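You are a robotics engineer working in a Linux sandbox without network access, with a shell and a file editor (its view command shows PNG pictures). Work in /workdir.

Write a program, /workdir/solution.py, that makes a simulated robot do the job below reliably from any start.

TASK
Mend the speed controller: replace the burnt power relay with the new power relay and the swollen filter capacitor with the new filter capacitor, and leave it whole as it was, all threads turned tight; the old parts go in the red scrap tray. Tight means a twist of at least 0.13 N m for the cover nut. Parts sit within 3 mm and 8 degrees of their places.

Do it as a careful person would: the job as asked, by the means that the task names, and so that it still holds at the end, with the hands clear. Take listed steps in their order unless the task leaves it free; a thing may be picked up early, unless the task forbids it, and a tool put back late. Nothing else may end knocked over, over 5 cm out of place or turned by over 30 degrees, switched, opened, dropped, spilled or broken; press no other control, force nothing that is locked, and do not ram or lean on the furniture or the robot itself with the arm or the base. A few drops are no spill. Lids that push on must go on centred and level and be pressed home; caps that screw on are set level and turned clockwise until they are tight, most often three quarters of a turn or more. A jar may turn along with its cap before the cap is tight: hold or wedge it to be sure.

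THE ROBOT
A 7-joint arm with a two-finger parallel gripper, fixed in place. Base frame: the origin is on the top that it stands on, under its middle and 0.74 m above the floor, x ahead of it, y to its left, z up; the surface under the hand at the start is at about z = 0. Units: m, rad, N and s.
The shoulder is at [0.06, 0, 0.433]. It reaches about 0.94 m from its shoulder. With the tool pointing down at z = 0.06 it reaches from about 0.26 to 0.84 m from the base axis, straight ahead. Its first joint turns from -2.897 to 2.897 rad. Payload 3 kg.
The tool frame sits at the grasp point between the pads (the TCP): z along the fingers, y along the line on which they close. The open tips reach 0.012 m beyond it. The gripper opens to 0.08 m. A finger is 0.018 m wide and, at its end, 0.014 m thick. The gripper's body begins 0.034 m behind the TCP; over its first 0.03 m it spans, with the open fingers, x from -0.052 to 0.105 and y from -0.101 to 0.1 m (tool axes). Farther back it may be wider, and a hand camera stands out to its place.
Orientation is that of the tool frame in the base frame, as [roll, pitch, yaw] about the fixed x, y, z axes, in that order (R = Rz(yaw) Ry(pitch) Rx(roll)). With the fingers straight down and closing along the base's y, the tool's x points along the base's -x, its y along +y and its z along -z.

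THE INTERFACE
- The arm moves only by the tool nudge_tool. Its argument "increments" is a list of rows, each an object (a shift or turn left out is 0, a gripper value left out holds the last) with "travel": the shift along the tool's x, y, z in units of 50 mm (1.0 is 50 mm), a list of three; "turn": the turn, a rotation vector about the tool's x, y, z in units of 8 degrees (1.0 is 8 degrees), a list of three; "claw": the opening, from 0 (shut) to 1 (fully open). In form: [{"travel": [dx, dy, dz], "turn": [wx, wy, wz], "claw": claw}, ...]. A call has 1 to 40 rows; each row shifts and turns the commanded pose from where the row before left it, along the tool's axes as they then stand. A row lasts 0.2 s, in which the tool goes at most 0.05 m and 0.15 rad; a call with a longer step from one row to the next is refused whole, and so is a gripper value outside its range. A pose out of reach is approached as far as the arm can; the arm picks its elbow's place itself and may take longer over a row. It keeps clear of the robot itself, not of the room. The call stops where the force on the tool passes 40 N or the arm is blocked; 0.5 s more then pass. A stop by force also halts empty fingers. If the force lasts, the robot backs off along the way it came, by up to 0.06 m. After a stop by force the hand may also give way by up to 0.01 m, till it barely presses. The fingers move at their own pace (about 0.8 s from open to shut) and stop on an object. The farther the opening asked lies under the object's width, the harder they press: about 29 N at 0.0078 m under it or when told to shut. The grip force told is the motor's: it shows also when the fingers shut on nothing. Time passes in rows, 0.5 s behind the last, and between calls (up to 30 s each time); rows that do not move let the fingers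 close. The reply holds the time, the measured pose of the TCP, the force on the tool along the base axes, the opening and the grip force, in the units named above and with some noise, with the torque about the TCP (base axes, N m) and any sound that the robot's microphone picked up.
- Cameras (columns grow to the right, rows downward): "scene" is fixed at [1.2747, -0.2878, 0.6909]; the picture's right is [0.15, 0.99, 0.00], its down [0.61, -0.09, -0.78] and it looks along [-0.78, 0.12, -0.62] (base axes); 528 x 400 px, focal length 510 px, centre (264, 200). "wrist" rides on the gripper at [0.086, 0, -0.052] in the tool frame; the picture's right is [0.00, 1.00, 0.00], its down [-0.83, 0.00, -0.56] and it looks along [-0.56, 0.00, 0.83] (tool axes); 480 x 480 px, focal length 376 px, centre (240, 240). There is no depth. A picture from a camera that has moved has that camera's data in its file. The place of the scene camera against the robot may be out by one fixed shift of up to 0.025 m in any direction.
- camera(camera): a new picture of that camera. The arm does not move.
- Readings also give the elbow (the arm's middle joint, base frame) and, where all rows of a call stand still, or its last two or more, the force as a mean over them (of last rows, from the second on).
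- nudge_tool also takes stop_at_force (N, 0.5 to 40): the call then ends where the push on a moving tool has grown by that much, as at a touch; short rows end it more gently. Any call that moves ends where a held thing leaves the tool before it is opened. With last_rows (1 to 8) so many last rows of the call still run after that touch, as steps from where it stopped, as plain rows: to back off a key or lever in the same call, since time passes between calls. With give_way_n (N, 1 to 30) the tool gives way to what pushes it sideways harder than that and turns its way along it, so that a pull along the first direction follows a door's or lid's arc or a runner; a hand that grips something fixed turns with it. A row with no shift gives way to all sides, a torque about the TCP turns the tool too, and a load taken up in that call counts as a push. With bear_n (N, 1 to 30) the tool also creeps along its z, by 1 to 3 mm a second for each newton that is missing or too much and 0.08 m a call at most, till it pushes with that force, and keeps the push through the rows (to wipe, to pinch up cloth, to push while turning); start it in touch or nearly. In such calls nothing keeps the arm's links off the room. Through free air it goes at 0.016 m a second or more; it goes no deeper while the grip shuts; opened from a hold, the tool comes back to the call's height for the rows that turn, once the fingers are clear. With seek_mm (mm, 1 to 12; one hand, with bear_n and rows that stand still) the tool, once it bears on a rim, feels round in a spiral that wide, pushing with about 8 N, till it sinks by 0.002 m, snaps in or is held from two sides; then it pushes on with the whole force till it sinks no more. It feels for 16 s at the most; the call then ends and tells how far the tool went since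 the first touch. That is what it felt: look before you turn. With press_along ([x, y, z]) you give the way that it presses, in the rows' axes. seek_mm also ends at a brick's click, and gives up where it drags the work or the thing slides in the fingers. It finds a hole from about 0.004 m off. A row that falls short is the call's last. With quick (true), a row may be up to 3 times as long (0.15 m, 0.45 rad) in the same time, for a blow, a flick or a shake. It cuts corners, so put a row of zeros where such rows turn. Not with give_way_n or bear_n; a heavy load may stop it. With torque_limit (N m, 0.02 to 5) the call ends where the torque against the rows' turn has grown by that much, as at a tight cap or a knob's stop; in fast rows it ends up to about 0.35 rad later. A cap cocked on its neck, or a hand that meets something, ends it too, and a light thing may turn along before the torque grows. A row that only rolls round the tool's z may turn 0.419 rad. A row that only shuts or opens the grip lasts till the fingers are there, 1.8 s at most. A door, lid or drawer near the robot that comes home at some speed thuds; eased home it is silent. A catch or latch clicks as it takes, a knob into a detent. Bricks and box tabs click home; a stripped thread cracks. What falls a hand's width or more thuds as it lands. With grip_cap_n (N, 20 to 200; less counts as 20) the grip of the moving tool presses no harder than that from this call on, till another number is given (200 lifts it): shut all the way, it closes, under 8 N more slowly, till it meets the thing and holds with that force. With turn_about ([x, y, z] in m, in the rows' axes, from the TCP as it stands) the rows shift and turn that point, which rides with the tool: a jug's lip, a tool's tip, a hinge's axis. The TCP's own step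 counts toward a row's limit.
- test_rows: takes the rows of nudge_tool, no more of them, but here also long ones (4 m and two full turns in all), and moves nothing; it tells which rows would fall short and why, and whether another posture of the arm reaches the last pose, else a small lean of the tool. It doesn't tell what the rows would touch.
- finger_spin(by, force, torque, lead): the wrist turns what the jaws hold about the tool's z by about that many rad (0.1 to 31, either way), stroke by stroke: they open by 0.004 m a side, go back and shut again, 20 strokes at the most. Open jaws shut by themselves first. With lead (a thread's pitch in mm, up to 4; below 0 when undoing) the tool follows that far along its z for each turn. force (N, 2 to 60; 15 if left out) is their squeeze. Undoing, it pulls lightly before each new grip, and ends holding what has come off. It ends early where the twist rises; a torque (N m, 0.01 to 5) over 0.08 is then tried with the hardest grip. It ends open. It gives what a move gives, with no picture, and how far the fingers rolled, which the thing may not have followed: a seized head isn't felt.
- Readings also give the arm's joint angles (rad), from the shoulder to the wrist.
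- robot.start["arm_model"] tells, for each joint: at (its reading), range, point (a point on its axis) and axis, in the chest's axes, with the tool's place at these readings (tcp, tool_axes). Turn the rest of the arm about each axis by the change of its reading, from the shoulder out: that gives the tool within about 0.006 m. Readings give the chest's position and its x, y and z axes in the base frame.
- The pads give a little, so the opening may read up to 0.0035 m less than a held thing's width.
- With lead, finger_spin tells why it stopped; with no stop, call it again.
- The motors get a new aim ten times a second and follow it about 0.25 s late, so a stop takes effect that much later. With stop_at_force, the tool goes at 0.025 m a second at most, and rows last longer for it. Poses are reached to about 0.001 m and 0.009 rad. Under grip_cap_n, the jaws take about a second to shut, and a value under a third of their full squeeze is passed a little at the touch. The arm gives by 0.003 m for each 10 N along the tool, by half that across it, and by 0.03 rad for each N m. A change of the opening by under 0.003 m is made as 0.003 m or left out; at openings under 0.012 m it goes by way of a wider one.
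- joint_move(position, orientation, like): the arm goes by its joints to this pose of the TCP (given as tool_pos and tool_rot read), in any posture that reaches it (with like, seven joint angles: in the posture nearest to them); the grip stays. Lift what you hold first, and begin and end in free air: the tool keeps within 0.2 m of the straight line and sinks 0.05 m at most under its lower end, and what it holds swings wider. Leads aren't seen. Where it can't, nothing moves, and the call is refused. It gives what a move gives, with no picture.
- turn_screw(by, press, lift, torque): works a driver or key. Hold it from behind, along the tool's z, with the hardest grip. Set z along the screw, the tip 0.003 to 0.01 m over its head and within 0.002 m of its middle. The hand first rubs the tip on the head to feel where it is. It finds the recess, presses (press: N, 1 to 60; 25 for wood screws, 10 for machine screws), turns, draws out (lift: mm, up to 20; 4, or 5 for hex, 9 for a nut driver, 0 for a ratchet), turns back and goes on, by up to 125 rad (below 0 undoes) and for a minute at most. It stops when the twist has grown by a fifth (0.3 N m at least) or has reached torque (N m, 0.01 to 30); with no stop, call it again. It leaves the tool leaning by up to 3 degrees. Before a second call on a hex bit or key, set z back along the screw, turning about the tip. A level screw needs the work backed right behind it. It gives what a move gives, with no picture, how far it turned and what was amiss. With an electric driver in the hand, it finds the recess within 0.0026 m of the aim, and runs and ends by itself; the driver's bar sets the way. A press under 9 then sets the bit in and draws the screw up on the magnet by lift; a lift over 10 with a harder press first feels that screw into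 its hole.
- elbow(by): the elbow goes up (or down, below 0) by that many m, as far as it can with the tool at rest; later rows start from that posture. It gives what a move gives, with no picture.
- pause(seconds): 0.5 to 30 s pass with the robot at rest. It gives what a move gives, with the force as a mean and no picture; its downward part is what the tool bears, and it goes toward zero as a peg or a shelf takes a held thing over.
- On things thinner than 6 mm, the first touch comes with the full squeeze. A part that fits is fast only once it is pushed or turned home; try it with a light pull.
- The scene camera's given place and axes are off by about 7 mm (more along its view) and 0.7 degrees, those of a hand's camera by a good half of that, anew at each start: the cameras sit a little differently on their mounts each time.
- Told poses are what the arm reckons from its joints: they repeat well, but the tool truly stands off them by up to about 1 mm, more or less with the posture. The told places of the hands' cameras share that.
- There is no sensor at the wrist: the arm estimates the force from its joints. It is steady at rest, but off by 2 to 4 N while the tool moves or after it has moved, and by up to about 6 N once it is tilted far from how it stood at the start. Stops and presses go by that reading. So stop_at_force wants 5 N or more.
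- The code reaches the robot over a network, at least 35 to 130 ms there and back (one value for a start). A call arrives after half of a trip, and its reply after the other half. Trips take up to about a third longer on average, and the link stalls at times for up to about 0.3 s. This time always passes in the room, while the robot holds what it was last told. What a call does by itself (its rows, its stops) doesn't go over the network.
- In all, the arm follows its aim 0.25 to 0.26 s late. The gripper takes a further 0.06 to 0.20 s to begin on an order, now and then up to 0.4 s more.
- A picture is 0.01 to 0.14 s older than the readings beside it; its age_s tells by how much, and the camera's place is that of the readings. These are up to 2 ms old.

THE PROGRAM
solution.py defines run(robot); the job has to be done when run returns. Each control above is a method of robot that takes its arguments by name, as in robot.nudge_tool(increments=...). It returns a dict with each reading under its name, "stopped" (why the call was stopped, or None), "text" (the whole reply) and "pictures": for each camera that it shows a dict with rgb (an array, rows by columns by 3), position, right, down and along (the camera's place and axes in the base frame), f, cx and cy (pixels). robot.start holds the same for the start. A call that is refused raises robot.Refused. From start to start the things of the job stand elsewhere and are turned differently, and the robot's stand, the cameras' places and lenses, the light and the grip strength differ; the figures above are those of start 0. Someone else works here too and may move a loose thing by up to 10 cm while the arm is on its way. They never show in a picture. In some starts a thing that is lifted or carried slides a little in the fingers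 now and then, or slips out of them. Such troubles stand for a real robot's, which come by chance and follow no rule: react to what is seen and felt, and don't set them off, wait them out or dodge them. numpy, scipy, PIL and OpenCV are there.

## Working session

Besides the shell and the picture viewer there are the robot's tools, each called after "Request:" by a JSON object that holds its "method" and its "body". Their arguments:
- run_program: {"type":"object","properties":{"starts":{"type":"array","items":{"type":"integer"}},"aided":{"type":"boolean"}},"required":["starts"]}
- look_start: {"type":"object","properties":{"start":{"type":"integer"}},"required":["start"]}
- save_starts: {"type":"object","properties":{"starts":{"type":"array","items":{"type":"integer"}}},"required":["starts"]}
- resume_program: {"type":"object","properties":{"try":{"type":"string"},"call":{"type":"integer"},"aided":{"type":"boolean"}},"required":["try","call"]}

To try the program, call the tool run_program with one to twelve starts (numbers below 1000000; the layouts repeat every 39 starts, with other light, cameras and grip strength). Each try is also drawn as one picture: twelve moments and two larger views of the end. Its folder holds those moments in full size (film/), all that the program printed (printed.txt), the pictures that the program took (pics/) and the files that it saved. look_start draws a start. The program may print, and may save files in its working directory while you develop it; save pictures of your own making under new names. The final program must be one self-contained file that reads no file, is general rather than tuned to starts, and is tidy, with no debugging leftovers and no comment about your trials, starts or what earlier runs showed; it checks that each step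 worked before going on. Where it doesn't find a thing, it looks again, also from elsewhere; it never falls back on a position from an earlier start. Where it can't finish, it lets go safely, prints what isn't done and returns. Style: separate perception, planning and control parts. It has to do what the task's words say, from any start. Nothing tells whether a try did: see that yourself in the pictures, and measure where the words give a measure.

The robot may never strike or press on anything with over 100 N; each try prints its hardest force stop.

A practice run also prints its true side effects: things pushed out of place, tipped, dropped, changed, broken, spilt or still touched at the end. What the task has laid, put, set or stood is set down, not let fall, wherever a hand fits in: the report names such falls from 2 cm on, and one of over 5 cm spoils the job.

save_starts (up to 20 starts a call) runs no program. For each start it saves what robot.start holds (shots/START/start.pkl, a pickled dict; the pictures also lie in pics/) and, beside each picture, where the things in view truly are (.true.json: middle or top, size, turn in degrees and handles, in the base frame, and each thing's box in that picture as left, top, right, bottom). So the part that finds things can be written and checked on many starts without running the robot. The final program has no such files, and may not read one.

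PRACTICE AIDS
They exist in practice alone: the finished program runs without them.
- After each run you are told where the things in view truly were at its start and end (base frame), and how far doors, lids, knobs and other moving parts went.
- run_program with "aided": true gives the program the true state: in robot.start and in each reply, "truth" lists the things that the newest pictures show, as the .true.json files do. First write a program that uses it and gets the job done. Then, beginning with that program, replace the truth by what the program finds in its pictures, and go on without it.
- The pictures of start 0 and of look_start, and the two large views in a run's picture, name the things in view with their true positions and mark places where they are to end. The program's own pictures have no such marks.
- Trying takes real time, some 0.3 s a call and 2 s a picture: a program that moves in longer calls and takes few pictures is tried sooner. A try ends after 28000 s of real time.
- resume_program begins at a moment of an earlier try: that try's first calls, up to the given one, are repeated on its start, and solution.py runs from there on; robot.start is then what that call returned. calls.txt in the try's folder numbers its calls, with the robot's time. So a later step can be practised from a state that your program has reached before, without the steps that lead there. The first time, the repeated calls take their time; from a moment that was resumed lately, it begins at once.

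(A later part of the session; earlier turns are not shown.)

```bash
cd /workdir && wc -l src/*.py && cat dev/mk.sh && cat src/00_head.py src/10_things.py
```

```text
  125 src/00_head.py
  283 src/10_things.py
  336 src/20_see.py
   98 src/22_find.py
  123 src/30_kin.py
  104 src/32_plan.py
  263 src/34_grasp.py
  146 src/40_arm.py
  158 src/42_scout.py
  293 src/44_skills.py
  102 src/50_job.py
 2031 total
#!/bin/bash
# mk.sh [tail]: build dev/sol.py (pure) and solution.py (pure + tail)
cd /workdir; cat src/[0-9]*.py > dev/sol.py; cat dev/sol.py $1 > solution.py; python3 -m pyflakes dev/sol.py 2>/dev/null | head
"""Mend the speed controller: open it, swap the relay and the capacitor, close it again.

The file has five parts: geometry, the models of the things, perception, planning and control,
followed by the job itself. Poses are 4 x 4 matrices in the base frame unless said otherwise.
The bench frame lies on the table under the middle of the controller, with x along the
controller towards the scrap tray's end of the jig and y towards the leaflet.
"""
import itertools

import cv2
import numpy as np
from scipy.optimize import least_squares
from scipy.spatial.transform import Rotation


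class Setback(Exception):
    """A step did not work out; it may be tried again."""


# ------------------------------------------------------------------------------------------------
# Geometry
# ------------------------------------------------------------------------------------------------

X, Y, Z = np.eye(3)
DEG = np.pi / 180


def frame(position=(0, 0, 0), rotation=np.eye(3)):
    pose = np.eye(4)
    pose[:3, :3], pose[:3, 3] = rotation, position
    return pose


def turn(vector):
    """The rotation matrix of a rotation vector."""
    return Rotation.from_rotvec(vector).as_matrix()


def turn_vector(rotation):
    return Rotation.from_matrix(rotation).as_rotvec()


def level(position, yaw=0.0):
    """An upright pose."""
    return frame(position, turn(yaw * Z))


def yaw_of(pose):
    return np.arctan2(pose[1, 0], pose[0, 0])


def inverse(pose):
    return frame(-pose[:3, :3].T @ pose[:3, 3], pose[:3, :3].T)


def carry(pose, points):
    return np.asarray(points, float) @ pose[:3, :3].T + pose[:3, 3]


def shifted(pose, offset):
    return frame(pose[:3, 3] + offset, pose[:3, :3])


def nudged(pose, step):
    """The pose shifted by step[:3] and turned about its own origin by step[3:]."""
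    return frame(pose[:3, 3] + step[:3], turn(step[3:]) @ pose[:3, :3])


def gap(pose, other):
    """The distance and the angle between two poses."""
    return (np.linalg.norm(pose[:3, 3] - other[:3, 3]),
            np.linalg.norm(turn_vector(pose[:3, :3].T @ other[:3, :3])))


def unit(vector):
    return vector / np.linalg.norm(vector, axis=-1, keepdims=True)


def least_turn(start, end):
    """The smallest rotation that takes one unit vector to another."""
    axis = np.cross(start, end)
    sine = np.linalg.norm(axis)
    return turn(axis / max(sine, 1e-12) * np.arctan2(sine, start @ end))


def hand_axes(heading, tilt=0.0):
    """Tool axes with the fingers down. The camera looks along the heading; a tilt lifts it."""
    return turn(heading * Z) @ np.diag([-1.0, 1.0, -1.0]) @ turn(tilt * Y)


class Block:
    """A box in space, given by its corners in the axes of a pose."""

    def __init__(self, pose, low, high, colour=None):
        low, high = np.array(low, float), np.array(high, float)
        self.pose = pose @ frame((low + high) / 2)
        self.half = (high - low) / 2
        self.colour = colour
        self.top = self.pose[2, 3] + np.abs(self.pose[2, :3]) @ self.half

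    def distance(self, points):
        """How far the points lie outside of the box (below 0 inside)."""
        beyond = np.abs((points - self.pose[:3, 3]) @ self.pose[:3, :3]) - self.half
        outside = np.sqrt((np.maximum(beyond, 0) ** 2).sum(axis=-1))
        return outside + np.minimum(beyond.max(axis=-1), 0)

    def edge_points(self):
        corners = np.array(list(itertools.product((-1, 1), repeat=3))) * self.half
        ends = [(a, b) for a, b in itertools.combinations(corners, 2) if (a != b).sum() == 1]
        return carry(self.pose, np.vstack([np.linspace(a, b, 8) for a, b in ends]))

    def may_hide(self, eye, point):
        """False if one face of the box has both the eye and the point on its outer side."""
        eye, point = carry(inverse(self.pose), [eye, point])
        return not ((np.minimum(eye, point) > self.half) | (np.maximum(eye, point) < -self.half)).any()

    def hides(self, eye, points):
        """Whether the box stands between the eye and each point."""
        start = (eye - self.pose[:3, 3]) @ self.pose[:3, :3]
        way = (points - eye) @ self.pose[:3, :3] + 1e-12
        near, far = (-self.half - start) / way, (self.half - start) / way
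        enter, leave = np.minimum(near, far).max(axis=-1), np.maximum(near, far).min(axis=-1)
        return (enter < leave) & (enter < 1) & (leave > 0)


# ------------------------------------------------------------------------------------------------
# The things
# ------------------------------------------------------------------------------------------------

def circle(radius, corners=24):
    angles = np.arange(corners) * 2 * np.pi / corners
    return radius * np.c_[np.cos(angles), np.sin(angles)]


def oblong(half_x, half_y, bevel=0.0005):
    x, y = half_x - bevel, half_y - bevel
    return np.array([(half_x, -y), (half_x, y), (x, half_y), (-x, half_y),
                     (-half_x, y), (-half_x, -y), (-x, -half_y), (x, -half_y)])


class Solid:
    """A convex body made of a stack of outlines.

    The colours are those of its bottom, of each band between two outlines and of its top.
    "vague" stands for faces whose colour depends too much on the light to be of use.
    """

    def __init__(self, layers, colours, middle=(0, 0)):
        count = len(layers[0][1])
        self.corners = np.vstack([np.c_[outline + middle, np.full(count, z)] for z, outline in layers])
        ring = np.arange(count)
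        self.faces, face_colours = [ring[::-1]], [colours[0]]
        for band in range(len(layers) - 1):
            for a, b in zip(ring, np.roll(ring, -1)):
                self.faces.append(np.array([a, b, b + count, a + count]) + band * count)
                face_colours.append(colours[band + 1])
        self.faces.append(ring + (len(layers) - 1) * count)
        self.colours = np.array(face_colours + [colours[-1]])
        self.middles = np.array([self.corners[face].mean(axis=0) for face in self.faces])
        self.normals = unit(np.array([np.cross(self.corners[face], self.corners[np.roll(face, -1)]).sum(axis=0)
                                      for face in self.faces]))
        owner = {(a, b): index for index, face in enumerate(self.faces)
                 for a, b in zip(face, np.roll(face, -1))}
        self.edges = np.array(list(owner))
        self.own_face = np.array(list(owner.values()))
        self.other_face = np.array([owner[b, a] for a, b in owner])

    def showing(self, eye, colour=None):
        """Which faces, or which of that colour, an eye in the body's own axes sees."""
        seen = ((eye - self.middles) * self.normals).sum(axis=1) > 0
        return seen if colour is None else seen & (self.colours == colour)

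    def border(self, eye, colour):
        """The ends of the edges round what shows in that colour, anticlockwise as seen."""
        seen = self.showing(eye, colour)
        beyond = ~seen & ~self.showing(eye, "vague")
        return self.corners[self.edges[seen[self.own_face] & beyond[self.other_face]]]


def prism(outline, low, high, colour, middle=(0, 0), sides=None):
    """A mark: an upright prism and its colour."""
    return Solid([(low, outline), (high, outline)], [colour, sides or colour, colour], middle), colour


class Kind:
    """The size and the looks of a thing, about its own middle and with its own z up.

    Its marks are the coloured patches whose borders are measured, each a solid and a colour;
    the first is its body.
    """

    def __init__(self, half, marks, is_round=False):
        self.half, self.marks, self.is_round = np.array(half), marks, is_round
        self.colour = marks[0][1]

    def extent(self, pose, way=Z):
        """How far the thing reaches from its middle along a direction."""
        share = np.abs(way @ pose[:3, :3])
        if self.is_round:
            return self.half[0] * np.hypot(share[0], share[1]) + self.half[2] * share[2]
        return self.half @ share

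    def up(self, pose):
        """The direction, in its own axes, that points up when it settles flat from that pose."""
        way = pose[2, :3]
        if self.is_round and abs(way[2]) < 0.7:
            return unit(way * [1, 1, 0])
        index = 2 if self.is_round else np.argmax(np.abs(way))
        return np.sign(way[index]) * np.eye(3)[index]

    def resting(self, pose, floor):
        """The nearest pose in which it lies flat on a floor of that height."""
        flat = frame(pose[:3, 3], least_turn(pose[:3, :3] @ self.up(pose), Z) @ pose[:3, :3])
        flat[2, 3] = floor + self.extent(flat)
        return flat

    def rests(self):
        """The ways in which it may lie on a level top, at every twelfth of a turn that matters."""
        on_end = [np.eye(3), turn(np.pi * X)]
        on_side = [turn(np.pi / 2 * X)] + ([] if self.is_round else [turn(np.pi / 2 * Y)])
        ways = itertools.chain(itertools.product(on_end, range(1 if self.is_round else 6)),
                               itertools.product(on_side, range(12)))
        return [turn(30 * DEG * step * Z) @ way for way, step in ways]


def capacitor_kind(top_colour):
    layers = [(-0.015, circle(0.0103)), (-0.0143, circle(0.011)), (0.0143, circle(0.011)),
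              (0.015, circle(0.0103)), (0.01502, circle(0.0092))]
    return Kind((0.011, 0.011, 0.015), [(Solid(layers, ["blue"] * 5 + [top_colour]), "blue")], is_round=True)


def nut_solid(x=0.0, z=0.0):
    layers = [(-0.0065, 0.0025), (-0.003, 0.0109), (0.0059, 0.0109), (0.0065, 0.0025)]
    return Solid([(z + height, circle(radius)) for height, radius in layers],
                 ["bore", "red", "red", "red", "bore"], (x, 0))


# Heights are above the table; places are in the bench frame.
JIG_LOW, JIG_HIGH = (-0.3, -0.13, 0.0), (0.3, 0.11, 0.008)
JIG_TOP = JIG_HIGH[2]
BOARD_TOP, SOCKET_TOP = 0.032, 0.038
COVER_SEAT, COVER_HALF_HEIGHT = 0.048, 0.028
FAN_HALF, FAN_HEIGHT = 0.02, 0.015
STUD_X, STUD_TOP = 0.064, 0.083
NUT_SEAT, NUT_ON_TIP = 0.0825, 0.088
THREAD_PITCH = 0.0008
TRAY_WALL = 0.004
RELAY_PLACE, CAPACITOR_PLACE = (-0.024, -0.02), (0.026, -0.02)
LEAFLET_WIDTH, LEAFLET_LENGTH, LEAFLET_LEAN = 0.42, 0.297, 26.6 * DEG

RELAY = Kind((0.014, 0.01, 0.014), [(Solid(
    [(-0.014, oblong(0.014, 0.01)), (-0.007, oblong(0.014, 0.01)), (0.0134, oblong(0.014, 0.01)),
     (0.014, oblong(0.0134, 0.0094))], ["black", "black", "orange", "orange", "orange"]), "orange")])
CAPACITOR = capacitor_kind("silver")
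SWOLLEN_CAPACITOR = capacitor_kind("brown")
NUT = Kind((0.011, 0.011, 0.0065), [(nut_solid(), "red")], is_round=True)
TRAY = Kind((0.063, 0.048, 0.011), [prism(oblong(0.063, 0.048), -0.011, 0.011, "red")])
SHELL_MARKS = [
    prism(oblong(0.08, 0.052, 0.002), -COVER_HALF_HEIGHT, COVER_HALF_HEIGHT, "slate", sides="vague"),
    prism(oblong(FAN_HALF, FAN_HALF, 0.002), COVER_HALF_HEIGHT, COVER_HALF_HEIGHT + 0.0125, "not slate",
          sides="vague")]
COVER = Kind((0.08, 0.052, COVER_HALF_HEIGHT), SHELL_MARKS + [
    prism(circle(0.0035), COVER_HALF_HEIGHT - 0.0001, COVER_HALF_HEIGHT, "not slate", (x, 0))
    for x in (STUD_X, -STUD_X)])
CLOSED_COVER = Kind(COVER.half, SHELL_MARKS + [
    (nut_solid(x, NUT_SEAT - COVER_SEAT), "red") for x in (STUD_X, -STUD_X)])

# The fixtures have their origin on the board's top, or at the stud's tip.
BOARD = Kind((0.072, 0.044, 0), [prism(oblong(0.072, 0.044, 0.002), -0.0001, 0, "green")])
RELAY_SOCKET = Kind((0.016, 0.012, 0), [prism(oblong(0.016, 0.012), 0, SOCKET_TOP - BOARD_TOP, "not green")])
CAPACITOR_SOCKET = Kind((0.0135, 0.0135, 0), [prism(circle(0.0135), 0, SOCKET_TOP - BOARD_TOP, "not green")],
                        is_round=True)
STUD = Kind((0.0025, 0.0025, 0), [(Solid(
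    [(-0.007, circle(0.0025)), (-0.004, circle(0.0025)), (-0.0007, circle(0.0025)), (0, circle(0.0018))],
    ["vague", "vague"] + ["not slate"] * 3), "not slate")], is_round=True)


class Thing:
    """One thing on the bench: where it was last seen (None if it is lost), or how it lies in the hand."""

    def __init__(self, name, kind, fitted=False):
        self.name, self.kind, self.fitted = name, kind, fitted
        self.pose = None
        self.in_hand = None

    @property
    def place(self):
        return self.pose[:3, 3]

    @property
    def upright(self):
        return self.pose[2, 2] > 0.9

    def blocks(self):
        pose, half, colour = self.pose, self.kind.half, self.kind.colour
        x, y, z = half
        if self.kind is COVER:
            return [Block(pose, -half, half, colour),
                    Block(pose, (-FAN_HALF, -FAN_HALF, z), (FAN_HALF, FAN_HALF, z + FAN_HEIGHT))]
        if self.kind is TRAY:
            walls = [Block(side, low, half, colour) for side in (pose, pose @ level((0, 0, 0), np.pi))
                     for low in ((x - TRAY_WALL, -y, -z), (-x, y - TRAY_WALL, -z))]
            return walls + [Block(pose, -half, (x, y, TRAY_WALL - z), colour)]
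        return [Block(pose, -half, half, colour)]


class World:
    """What is known of the bench."""

    def __init__(self):
        self.bench = None
        self.leaflet = None
        self.chart, self.bare_table = None, None
        self.cover = Thing("cover", COVER, fitted=True)
        self.nuts = [Thing(name, NUT, fitted=True) for name in ("first nut", "second nut")]
        self.old_relay = Thing("burnt relay", RELAY, fitted=True)
        self.old_capacitor = Thing("swollen capacitor", SWOLLEN_CAPACITOR, fitted=True)
        self.new_relay = Thing("new relay", RELAY)
        self.new_capacitor = Thing("new capacitor", CAPACITOR)
        self.tray = Thing("scrap tray", TRAY)
        self.things = [self.cover, self.tray, *self.nuts, self.old_relay, self.old_capacitor,
                       self.new_relay, self.new_capacitor]

    def set_bench(self, bench):
        """Place the controller, and with it all that is fitted to it."""
        for thing in self.things:
            if thing.fitted and thing.pose is not None:
                thing.pose = bench @ inverse(self.bench) @ thing.pose
        self.bench = bench

    def assume_closed(self, bench):
        """Place the controller as it is before the repair."""
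        self.bench = bench
        self.cover.pose = bench @ frame((0, 0, COVER_SEAT))
        for nut, x in zip(self.nuts, (STUD_X, -STUD_X)):
            nut.pose = bench @ frame((x, 0, NUT_SEAT))
        for part, place in ((self.old_relay, RELAY_PLACE), (self.old_capacitor, CAPACITOR_PLACE)):
            part.pose = bench @ frame((*place, BOARD_TOP + part.kind.half[2]))

    def ground(self):
        """The table and the jig."""
        table = Block(np.eye(4), (-2, -2, -1), (2, 2, 0))
        return [table] if self.bench is None else [table, Block(self.bench, JIG_LOW, JIG_HIGH)]

    def ground_height(self, points):
        local = carry(inverse(self.bench), points)[..., :2]
        return JIG_TOP * ((local > JIG_LOW[:2]) & (local < JIG_HIGH[:2])).all(axis=-1)

    def floor_under(self, point, thing):
        """The height of what the thing would lie on at that place."""
        def over(pose, half):
            return pose is not None and (np.abs(carry(inverse(pose), point)) < half)[:2].all()

        if thing.kind not in (COVER, TRAY):
            if self.cover.in_hand is None and over(self.cover.pose, COVER.half):
                return self.cover.pose[2, 3] + COVER_HALF_HEIGHT
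            if over(self.tray.pose, TRAY.half):
                return self.tray.pose[2, 3] - TRAY.half[2] + TRAY_WALL
            if over(self.bench, BOARD.half):
                return BOARD_TOP
        return float(self.ground_height(point))

    def on_controller(self, thing):
        return (np.abs(carry(inverse(self.bench), thing.place)) < COVER.half + 0.012)[:2].all()

    def in_tray(self, thing):
        local = carry(inverse(self.tray.pose), thing.place)
        return (np.abs(local) < TRAY.half + [-0.01, -0.01, 0.005]).all()

    def controller(self):
        """The controller without its cover, its nuts and the parts that plug in."""
        pieces = [((-0.083, -0.055, 0), (0.083, 0.055, 0.02)), ((-0.078, -0.05, 0), (0.078, 0.05, BOARD_TOP)),
                  ((-0.053, 0.019, 0), (0.003, 0.041, 0.058)), ((0.017, 0.015, 0), (0.043, 0.041, 0.056), "orange")]
        for (x, y), half, top in ((RELAY_PLACE, RELAY_SOCKET.half, SOCKET_TOP), ((STUD_X, 0), (0.005, 0.005), STUD_TOP),
                                  (CAPACITOR_PLACE, CAPACITOR_SOCKET.half, SOCKET_TOP),
                                  ((-STUD_X, 0), (0.005, 0.005), STUD_TOP)):
            pieces.append(((x - half[0], y - half[1], 0), (x + half[0], y + half[1], top)))
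        return [Block(self.bench, *piece) for piece in pieces]

    def surroundings(self):
        """The robot's own stand, the leaflet and the clutter at the back of the bench."""
        blocks = [Block(np.eye(4), (-0.21, -0.13, 0), (0.16, 0.26, 0.1)),
                  Block(np.eye(4), (-0.12, -0.08, 0), (0.14, 0.08, 0.5)),
                  Block(np.eye(4), (-0.19, 0.15, 0), (-0.08, 0.26, 0.9))]
        if self.bench is None:
            return blocks + [Block(np.eye(4), (0.2, -1, 0), (1.2, 1, 0.27))]
        blocks.append(Block(self.bench, (-0.5, 0.19, 0), (0.48, 0.5, 0.06)))
        if self.leaflet is None:
            unsure = self.bench @ frame((0, 0.09, 0), turn(-LEAFLET_LEAN * X))
            return blocks + [Block(unsure, (-0.33, 0, -0.1), (0.33, 0.2, LEAFLET_LENGTH), "any")]
        side = LEAFLET_WIDTH / 2 + 0.04
        return blocks + [Block(self.leaflet, (-side, -0.004, -0.1), (side, 0.15, LEAFLET_LENGTH + 0.005), "any")]

    def obstacles(self, but=()):
        """All that stands on the ground, but for these things and what is in the hand."""
        blocks = self.surroundings() + ([] if self.bench is None else self.controller())
        for thing in self.things:
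            if thing.pose is not None and thing.in_hand is None and thing not in but:
                blocks += thing.blocks()
        return blocks

    def loose(self):
        return [thing for thing in self.things if not thing.fitted and thing.in_hand is None]

    def held(self):
        return next((thing for thing in self.things if thing.in_hand is not None), None)
```

```bash
cd /workdir && cat src/20_see.py src/22_find.py
```

```text
# ------------------------------------------------------------------------------------------------
# Perception
# ------------------------------------------------------------------------------------------------

def ramp(value, start, end):
    return np.clip((value - start) / (end - start), 0, 1)


def sample(image, pixels):
    """The image between its pixels, at a table of places."""
    pixels = pixels.astype(np.float32)
    return cv2.remap(image, pixels[..., 0], pixels[..., 1], cv2.INTER_LINEAR, borderValue=0)


def colour_cast(pictures):
    """The tint of a camera and the light, judged by the things that are nearly grey."""
    pixels = np.vstack([picture["rgb"][::4, ::4].reshape(-1, 3) for picture in pictures]).astype(float)
    pixels = pixels[(pixels.max(axis=1) < 250) & (pixels.mean(axis=1) > np.percentile(pixels.mean(axis=1), 60))]
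    cast = np.ones(3)
    for limit in (0.2, 0.12, 0.08):
        grey = pixels[1 - (pixels / cast).min(axis=1) / (pixels / cast).max(axis=1) < limit]
        if len(grey) > 50:
            cast = np.median(grey / grey.mean(axis=1, keepdims=True), axis=0)
    return cast


class View:
    """One picture and the place of its camera."""

    def __init__(self, picture, cast, correction=np.eye(4)):
        self.told = frame(picture["position"], turn(turn_vector(
            np.c_[picture["right"], picture["down"], picture["along"]])))
        self.pose = self.told @ correction
        self.focal = picture["f"]
        self.centre = np.array([picture["cx"], picture["cy"]]) - 0.5
        self.rgb = (picture["rgb"] / cast).astype(np.float32)
        self.blind = np.zeros(self.rgb.shape[:2], np.uint8)
        self.tints = {}

    @property
    def eye(self):
        return self.pose[:3, 3]

    def project(self, points):
        local = (np.asarray(points) - self.eye) @ self.pose[:3, :3]
        return np.clip(self.centre + self.focal * local[..., :2] / np.maximum(local[..., 2:], 1e-4), -5e3, 5e3)

    def scale(self, point):
        """Pixels to a metre at a point."""
        return self.focal / max(0.03, (point - self.eye) @ self.pose[:3, 2])

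    def shade(self, mask, points):
        """Fill in what a convex body with these points covers."""
        points = points[(points - self.eye) @ self.pose[:3, 2] > 0.01]
        if len(points) > 2:
            cv2.fillConvexPoly(mask, cv2.convexHull(np.int32(self.project(points).round())), 1)

    def tint(self, colour):
        """How much each pixel has of a colour, from 0 to 1."""
        if colour not in self.tints:
            self.tints[colour] = np.float32(self._tint(colour))
        return self.tints[colour]

    def _tint(self, colour):
        if colour.startswith("not "):
            return 1 - self.tint(colour[4:])
        smooth = cv2.GaussianBlur(self.rgb, (0, 0), 0.7)
        red, green, blue = smooth.transpose(2, 0, 1)
        top = smooth.max(axis=2) + 6
        strength = (top - 6 - smooth.min(axis=2)) / top
        warmth = (green - blue) / np.maximum(red - blue, 1)
        if colour == "red":
            return ramp((red - np.maximum(green, blue)) / top, 0.16, 0.32) * ramp(warmth, 0.3, 0.2)
        if colour == "orange":
            return ramp((red - blue) / top, 0.27, 0.42) * ramp(warmth, 0.2, 0.3) * ramp(warmth, 0.78, 0.68)
        if colour == "blue":
            return ramp((blue - np.maximum(green, red)) / top, 0.2, 0.31)
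        if colour == "slate":
            return (ramp((blue - red) / top, 0.07, 0.15) * ramp((blue - green) / top, -0.02, 0.02)
                    * ramp(blue - red, 4, 9))
        if colour == "green":
            return ramp((green - np.maximum(red, blue)) / top, 0.04, 0.12)
        around = cv2.dilate(cv2.blur(top, (7, 7)), np.ones((41, 41), np.uint8))
        return ramp(top / around, 0.5, 0.36) * ramp(strength, 0.4, 0.28)

    def clear(self, blocks, colour=None, point=None):
        """Where the picture can tell about a thing of that colour at that point: 1, else 0.

        Left out are the fingers, things of the same colour and things that stand in front.
        """
        mask = self.blind.copy()
        for block in blocks:
            alike = block.colour is not None and block.colour in (colour, "any")
            if alike or (point is not None and block.may_hide(self.eye, point) and block.distance(point) > 0):
                self.shade(mask, block.edge_points())
        mask[[0, -1]] = mask[:, [0, -1]] = 1
        return 1 - np.float32(cv2.dilate(mask, np.ones((5, 5), np.uint8)))


def trace(view, clear, solid, colour, pose, reach):
    """Find the border of a coloured patch in a picture, within reach (in pixels) of the model.

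    Gives points of the model, the outward direction of the border there, where it was found,
    and the number of places that were tried.
    """
    ends = solid.border(carry(inverse(pose), view.eye), colour)
    along = np.diff(view.project(carry(pose, ends)), axis=1)[:, 0]
    lengths = np.linalg.norm(along, axis=1) + 1e-9
    total = lengths.sum()
    if total < 6:
        return np.zeros((0, 3)), np.zeros((0, 2)), np.zeros((0, 2)), 0
    places = np.arange(1, total, max(2.0, total / 160))
    edge = np.searchsorted(np.cumsum(lengths), places)
    share = ((np.cumsum(lengths)[edge] - places) / lengths[edge])[:, None]
    points = ends[edge, 0] * share + ends[edge, 1] * (1 - share)
    outward = along[edge, ::-1] * [-1, 1] / lengths[edge, None]
    expected = view.project(carry(pose, points))

    offsets = np.arange(-np.ceil(reach) - 2, np.ceil(reach) + 2.1, 0.5)
    line = expected[:, None] + offsets[:, None] * outward[:, None]
    sums = np.cumsum(sample(view.tint(colour), line), axis=1)
    drop = (sums[:, 4:-4] - sums[:, :-8] - sums[:, 8:] + sums[:, 4:-4]) / 4
    best = np.argmax(drop - 0.35 * np.abs(offsets[4:-4] + 0.25) / reach, axis=1)
    found = expected + (offsets[4:-4][best, None] + 0.25) * outward
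    tried = sample(clear, expected[None])[0] > 0.99
    good = tried & (drop[np.arange(len(best)), best] > 0.35) & (sample(clear, found[None])[0] > 0.99)

    across = sample(view.rgb, found[:, None] + np.arange(-2, 2.1, 0.5)[:, None] * outward[:, None])
    contrast = across[:, 0] - across[:, -1]
    inner = ((across - across[:, -1:]) * contrast[:, None]).sum(axis=2) / ((contrast ** 2).sum(axis=1)[:, None] + 1)
    found += np.clip(0.5 * np.clip(inner, 0, 1).sum(axis=1) - 2.25, -1, 1)[:, None] * outward
    return points[good], outward[good], found[good], tried.sum()


# How far a fit may shift (m) and turn (rad) a thing along and about x, y and z.
ON_THE_LEVEL = np.array([0.02, 0.02, 1e-5, 1e-4, 1e-4, 0.4])
ANY_WAY = np.array([0.02, 0.02, 0.003, 0.1, 0.1, 0.4])
UPRIGHT = np.array([0.005, 0.005, 0.003, 1e-4, 1e-4, 0.05])
IN_THE_JAWS = np.array([0.003, 0.0004, 0.002, 0.01, 0.05, 0.01])


class Study:
    """Measures one kind of thing near a point in some views."""

    def __init__(self, views, kind, point, blocks=()):
        self.kind = kind
        self.sights = [(view, view.clear(blocks, kind.colour, point)) for view in views]

    def traces(self, pose, reach):
        """For each view and mark, the view and what `trace` gives; the reach is in metres."""
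        return [(view, *trace(view, clear, solid, colour, pose, np.clip(reach * view.scale(pose[:3, 3]), 2, 40)))
                for view, clear in self.sights for solid, colour in self.kind.marks]

    def fit(self, start, freedom, reaches=(0.006, 0.003, 0.0015, 0.0008)):
        """The pose near the start at which the model's borders lie on those in the pictures."""
        change = np.zeros(6)
        if self.kind.is_round:
            freedom = np.r_[freedom[:3], np.where(np.abs(start[:3, 2]) > 0.9, 1e-4, freedom[3:])]
        for reach in reaches:
            traces = [each for each in self.traces(nudged(start, change), reach) if len(each[1])]
            for _ in range(3):
                pose = nudged(start, change)
                normal, right = np.diag(freedom ** -2.0), -change / freedom ** 2
                for view, points, outward, found, _ in traces:
                    placed = carry(pose, points)
                    local = (placed - view.eye) @ view.pose[:3, :3]
                    miss = ((found - view.project(placed)) * outward).sum(axis=1)
                    slope = np.c_[outward, -(outward * local[:, :2]).sum(axis=1) / local[:, 2]]
                    slope = view.focal * slope / local[:, 2:] @ view.pose[:3, :3].T
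                    slope = np.c_[slope, np.cross(placed - pose[:3, 3], slope)]
                    usual = max(0.7, 0.4 * reach * view.scale(pose[:3, 3]))
                    weighted = slope.T * 0.25 / (1 + (miss / usual) ** 2)
                    normal, right = normal + weighted @ slope, right + weighted @ miss
                change = change + np.linalg.solve(normal, right)
        return nudged(start, change)

    def matched(self, pose):
        """The share of the model's visible borders that the pictures show where it has them."""
        traces = self.traces(pose, 0.001)
        close = sum((np.abs(((found - view.project(carry(pose, points))) * outward).sum(axis=1)) < 1.5).sum()
                    for view, points, outward, found, _ in traces)
        return close / max(20, sum(each[-1] for each in traces))

    def likeness(self, pose):
        """How well the thing, drawn at that pose, matches the pictures: 1 at best.

        Also gives the largest share of it that shows in one of them.
        """
        common, either, showing = 0.0, 1e-9, 0.0
        for view, clear in self.sights:
            margin = 0.004 * view.scale(pose[:3, 3])
            outline = view.project(carry(pose, np.vstack([solid.corners for solid, _ in self.kind.marks])))
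            low = np.maximum(outline.min(axis=0) - margin, 0).astype(int)
            high = np.minimum(outline.max(axis=0) + margin, clear.shape[::-1]).astype(int)
            if (high - low < 4).any():
                continue
            window = slice(low[1], high[1]), slice(low[0], high[0])
            drawn = self._draw(view, pose, low, high)
            weight = clear[window] * (1 - drawn.get("vague", 0))
            weight *= cv2.distanceTransform(np.uint8(sum(drawn.values()) == 0), cv2.DIST_L2, 3) < margin
            body, tint = drawn.get(self.kind.colour, 0), view.tint(self.kind.colour)[window]
            common += (np.minimum(body, tint) * weight).sum()
            either += (np.maximum(body, tint) * weight).sum()
            if "black" in drawn:
                common += 0.5 * (drawn["black"] * (2 * view.tint("black")[window] - 1) * weight).sum()
            area = cv2.contourArea(cv2.convexHull(np.float32(outline)))
            showing = max(showing, (sum(drawn.values()) * clear[window]).sum() / (area + 1))
        return common / either, showing

    def _draw(self, view, pose, low, high):
        """For each colour, the pixels of a window where the thing shows in it."""
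        canvas, names = np.zeros((high - low)[::-1], np.uint8), [self.kind.colour]
        eye = carry(inverse(pose), view.eye)
        for solid, _ in self.kind.marks:
            pixels = np.int32((view.project(carry(pose, solid.corners)) - low) * 16)
            for face in np.nonzero(solid.showing(eye))[0]:
                if solid.colours[face] not in names:
                    names.append(solid.colours[face])
                cv2.fillConvexPoly(canvas, pixels[solid.faces[face]], names.index(solid.colours[face]) + 1, shift=4)
        return {name: np.float32(canvas == index + 1) for index, name in enumerate(names)}


class Chart:
    """A level grid on which pictures are laid out as if seen from straight above."""

    def __init__(self, pose, x_range, y_range, step):
        self.pose, self.step = pose, step
        self.x, self.y = np.meshgrid(np.arange(*x_range, step), np.arange(*y_range, step))
        self.points = carry(pose, np.dstack([self.x, self.y, np.zeros_like(self.x)]))

    def lay_out(self, views, colour, height, blocks=()):
        """The colour's share at that height in each view, and where each view tells it."""
        pixels = [view.project(self.points + height * Z) for view in views]
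        told = np.array([sample(view.clear(blocks, colour), each) for view, each in zip(views, pixels)])
        return np.array([sample(view.tint(colour), each) for view, each in zip(views, pixels)]) * told, told

    def read(self, layer, points):
        """The values of a layer at a table of points in the base frame."""
        local = carry(inverse(self.pose), points)[..., :2]
        return sample(layer, (local - (self.x[0, 0], self.y[0, 0])) / self.step)

    def search(self, views, pattern, height, radius, yaws=(0.0,), blocks=(), count=3):
        """The level poses where a pattern matches best, with their scores, best first.

        The pattern gives, for arrays of x and y, a list of (colour, weight, region).
        """
        span = np.arange(-int(radius / self.step), int(radius / self.step) + 1) * self.step
        x, y = np.meshgrid(span, span)
        layers, scores = {}, []
        for yaw in yaws:
            score = 0
            for colour, weight, region in pattern(x * np.cos(yaw) + y * np.sin(yaw), y * np.cos(yaw) - x * np.sin(yaw)):
                if colour not in layers:
                    shares, told = self.lay_out(views, colour, height, blocks)
                    layers[colour] = shares.sum(axis=0) / np.maximum(told.sum(axis=0), 1)
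                score = score + weight * cv2.filter2D(layers[colour], -1, np.float32(region / region.sum()))
            scores.append(score)
        best, which = np.max(scores, axis=0), np.argmax(scores, axis=0)
        peaks = []
        for _ in range(count):
            cell = np.unravel_index(np.argmax(best), best.shape)
            peaks.append((best[cell], level(self.points[cell] + height * Z, yaw_of(self.pose) + yaws[which[cell]])))
            best[np.hypot(self.x - self.x[cell], self.y - self.y[cell]) < 0.8 * radius] = -9
        return peaks


def within(x, y, half_x, half_y):
    return (np.abs(x) < half_x) & (np.abs(y) < half_y)


def cover_pattern(x, y):
    top, fan = within(x, y, 0.078, 0.05), within(x, y, 0.016, 0.016)
    return [("slate", 1.0, top & ~within(x, y, 0.026, 0.026)), ("slate", -0.5, fan),
            ("slate", -0.7, within(x, y, 0.1, 0.072) & ~within(x, y, 0.085, 0.057))]


def closed_pattern(x, y):
    nuts = [np.hypot(x - at, y) < 0.01 for at in (STUD_X, -STUD_X)]
    top = within(x, y, 0.078, 0.05) & ~within(x, y, 0.026, 0.026) & (np.hypot(np.abs(x) - STUD_X, y) > 0.02)
    return [("slate", 0.5, top), ("red", -1.0, top), ("slate", -0.2, within(x, y, 0.016, 0.016)),
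            ("red", 0.3, nuts[0]), ("red", 0.3, nuts[1])]


def tray_pattern(x, y):
    inside = within(x, y, 0.063, 0.048)
    return [("red", 1.0, inside), ("red", -1.0, within(x, y, 0.08, 0.065) & ~inside)]


def spot_pattern(colour):
    def pattern(x, y):
        radius = np.hypot(x, y)
        return [(colour, 1.0, radius < 0.012), (colour, -1.0, (radius > 0.021) & (radius < 0.028))]
    return pattern


HALF_TURN = np.arange(0, 180, 6) * DEG


def find_controller(views):
    """Likely poses of the bench frame, best first; its x points towards the robot's side."""
    chart = Chart(np.eye(4), (-0.3, 1.1), (-1.0, 1.0), 0.005)
    benches = []
    for score, pose in chart.search(views, closed_pattern, 0.082, 0.1, HALF_TURN):
        if score > 0.75:
            away = pose[:2, 0] @ pose[:2, 3] > 0
            benches.append(level((*pose[:2, 3], 0), yaw_of(pose) + away * np.pi))
    return benches


def calibrate(views, bench):
    """The error of the hand camera's mount and the bench frame, from views of the closed cover."""
    def unpack(values):
        return nudged(np.eye(4), values[:6]), nudged(cover, np.r_[values[6:8], 0, 0, 0, values[8]])

    def misses(values):
        correction, pose = unpack(values)
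        for view in views:
            view.pose = view.told @ correction
        return np.concatenate([((found - view.project(carry(pose, points))) * outward).sum(axis=1)
                               for view, points, outward, found, _ in traces] + [2 * values / spread])

    cover = bench @ frame((0, 0, COVER_SEAT))
    spread = np.array([0.006, 0.006, 0.01] + [0.01] * 3 + [0.05, 0.05, 0.5])
    traces, values = [], np.zeros(9)
    for view in views:
        study = Study([view], CLOSED_COVER, cover[:3, 3])
        pose = study.fit(cover, ON_THE_LEVEL + [0, 0, 0.01, 0.005, 0.005, 0], (0.016, 0.012, 0.008, 0.005, 0.003, 0.0015))
        traces += study.traces(pose, 0.0015)
    for _ in range(3):
        values = least_squares(misses, values, loss="soft_l1", f_scale=0.5, x_scale=spread).x
        misses(values)
        traces = Study(views, CLOSED_COVER, cover[:3, 3]).traces(unpack(values)[1], 0.0012)
    correction, pose = unpack(values)
    return correction, level((*pose[:2, 3], 0), yaw_of(pose)), Study(views, CLOSED_COVER, cover[:3, 3]).matched(pose)


def bench_chart(bench, step):
    return Chart(bench, (-0.46, 0.5), (-0.25, 0.3), step)


def map_table(views, bench):
    """A chart of the bench, where the green table lies bare on it, and the leaflet's pose or None."""
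    chart = bench_chart(bench, 0.003)
    shares, told = chart.lay_out(views, "green", 0.0)
    bare, seen = shares.max(axis=0), told.max(axis=0)
    along, across = np.meshgrid(np.linspace(-0.18, 0.18, 60), np.linspace(-0.012, 0.012, 8))
    strip = np.dstack([along, across, 0 * along])
    best, leaflet = 0.3, None
    for y, yaw in itertools.product(np.arange(0.12, 0.27, 0.003), np.arange(-20, 21) * DEG):
        foot = bench @ level((0, y, 0), yaw)
        points = carry(foot, strip)
        green, known = chart.read(bare, points), chart.read(seen, points).min(axis=0) > 0.9
        contrast = (green[:4].mean(axis=0) - green[4:].mean(axis=0)) @ known / max(known.sum(), 25)
        if contrast > best:
            best, leaflet = contrast, foot @ frame(rotation=turn(-LEAFLET_LEAN * X))
    return chart, bare, leaflet


def measure(study, start, floor, reaches=(0.007, 0.004, 0.002, 0.001)):
    """Fit a loose thing, flat on its floor unless the pictures say otherwise."""
    free = study.fit(start, ANY_WAY, reaches)
    flat = study.kind.resting(free, floor)
    distance, angle = gap(free, flat)
    return study.fit(flat, ON_THE_LEVEL, (0.002, 0.001)) if distance < 0.003 and angle < 6 * DEG else free


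def study_of(thing, point, views, world):
    seeing = [view for view in views if (np.abs(view.project(point) - view.centre) < view.centre + 20).all()]
    return Study(seeing, thing.kind, point, world.obstacles(but=[thing]))


def guesses_for(thing, views, world, near):
    """For each place where the thing may be, the poses in which it may lie there."""
    kind, blocks = thing.kind, world.obstacles(but=[thing])
    if kind in (COVER, TRAY):
        pattern = cover_pattern if kind is COVER else tray_pattern
        peaks = bench_chart(world.bench, 0.004).search(
            views, pattern, JIG_TOP + 2 * kind.half[2], 0.12, HALF_TURN, blocks, count=2)
        return [[kind.resting(pose, world.floor_under(pose[:3, 3], thing))] for score, pose in peaks if score > 0.3]
    if near is None:
        chart, heights = bench_chart(world.bench, 0.003), (0.022, 0.045, 0.082)
    else:
        chart, heights = Chart(level((*near[:2], 0)), (-0.05, 0.05), (-0.05, 0.05), 0.002), (near[2],)
    peaks = [(score, pose[:3, 3]) for view in views for height in heights
             for score, pose in chart.search([view], spot_pattern(kind.colour), height, 0.03, blocks=blocks)]
    spots = []
    for score, spot in sorted(peaks, key=lambda peak: -peak[0]):
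        plausible = abs(spot[2] - world.floor_under(spot, thing) - 0.012) < 0.016 or near is not None
        if score > 0.1 and plausible and all(np.linalg.norm(spot - other) > 0.02 for other in spots):
            spots.append(spot)
    return [[kind.resting(frame(spot, rest), world.floor_under(spot, thing)) for rest in kind.rests()]
            for spot in spots[:4]]


def look_for(thing, views, world, near=None):
    """The pose of a loose thing in these views, or None; with `near`, only round that point."""
    best, found = 0.55, None
    for starts in guesses_for(thing, views, world, near):
        study = study_of(thing, starts[0][:3, 3], views, world)
        rough = [study.fit(start, ON_THE_LEVEL, (0.008, 0.004)) for start in starts]
        for start in sorted(rough, key=lambda pose: -study.likeness(pose)[0])[:6]:
            pose = measure(study, start, world.floor_under(start[:3, 3], thing))
            likeness, showing = study.likeness(pose)
            if likeness > best and showing > 0.4:
                best, found = likeness, pose
    return found


def has_gone(thing, views, world):
    """Whether the views show the thing's place, but not the thing in it."""
    study = study_of(thing, thing.place, views, world)
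    pose = study.fit(thing.pose, ON_THE_LEVEL, (0.005, 0.003))
    likeness, showing = study.likeness(pose)
    return showing > 0.5 and (likeness < 0.45 or gap(pose, thing.pose)[0] > 0.008)


def top_face(view, thing, half_x, half_y):
    """The colours on the middle of the thing's top, in rows along its x, and where they lie."""
    x, y = np.meshgrid(np.linspace(-half_x, half_x, 50), np.linspace(-half_y, half_y, 32))
    points = carry(thing.pose, np.dstack([x, y, np.full_like(x, thing.kind.half[2])]))
    return sample(view.rgb, view.project(points)), x, y


def lettering_side(relay, views):
    """Above 0 if the long line of the relay's lettering lies on its +y half, else below."""
    balance = 0.0
    for view in views:
        colours, x, y = top_face(view, relay, 0.011, 0.007)
        brightness = colours.sum(axis=2)
        ink = np.maximum(0, 0.9 - brightness / np.percentile(brightness, 70))
        balance += (ink * np.sign(y) * (np.abs(x) > 0.005)).mean()
    return balance
```

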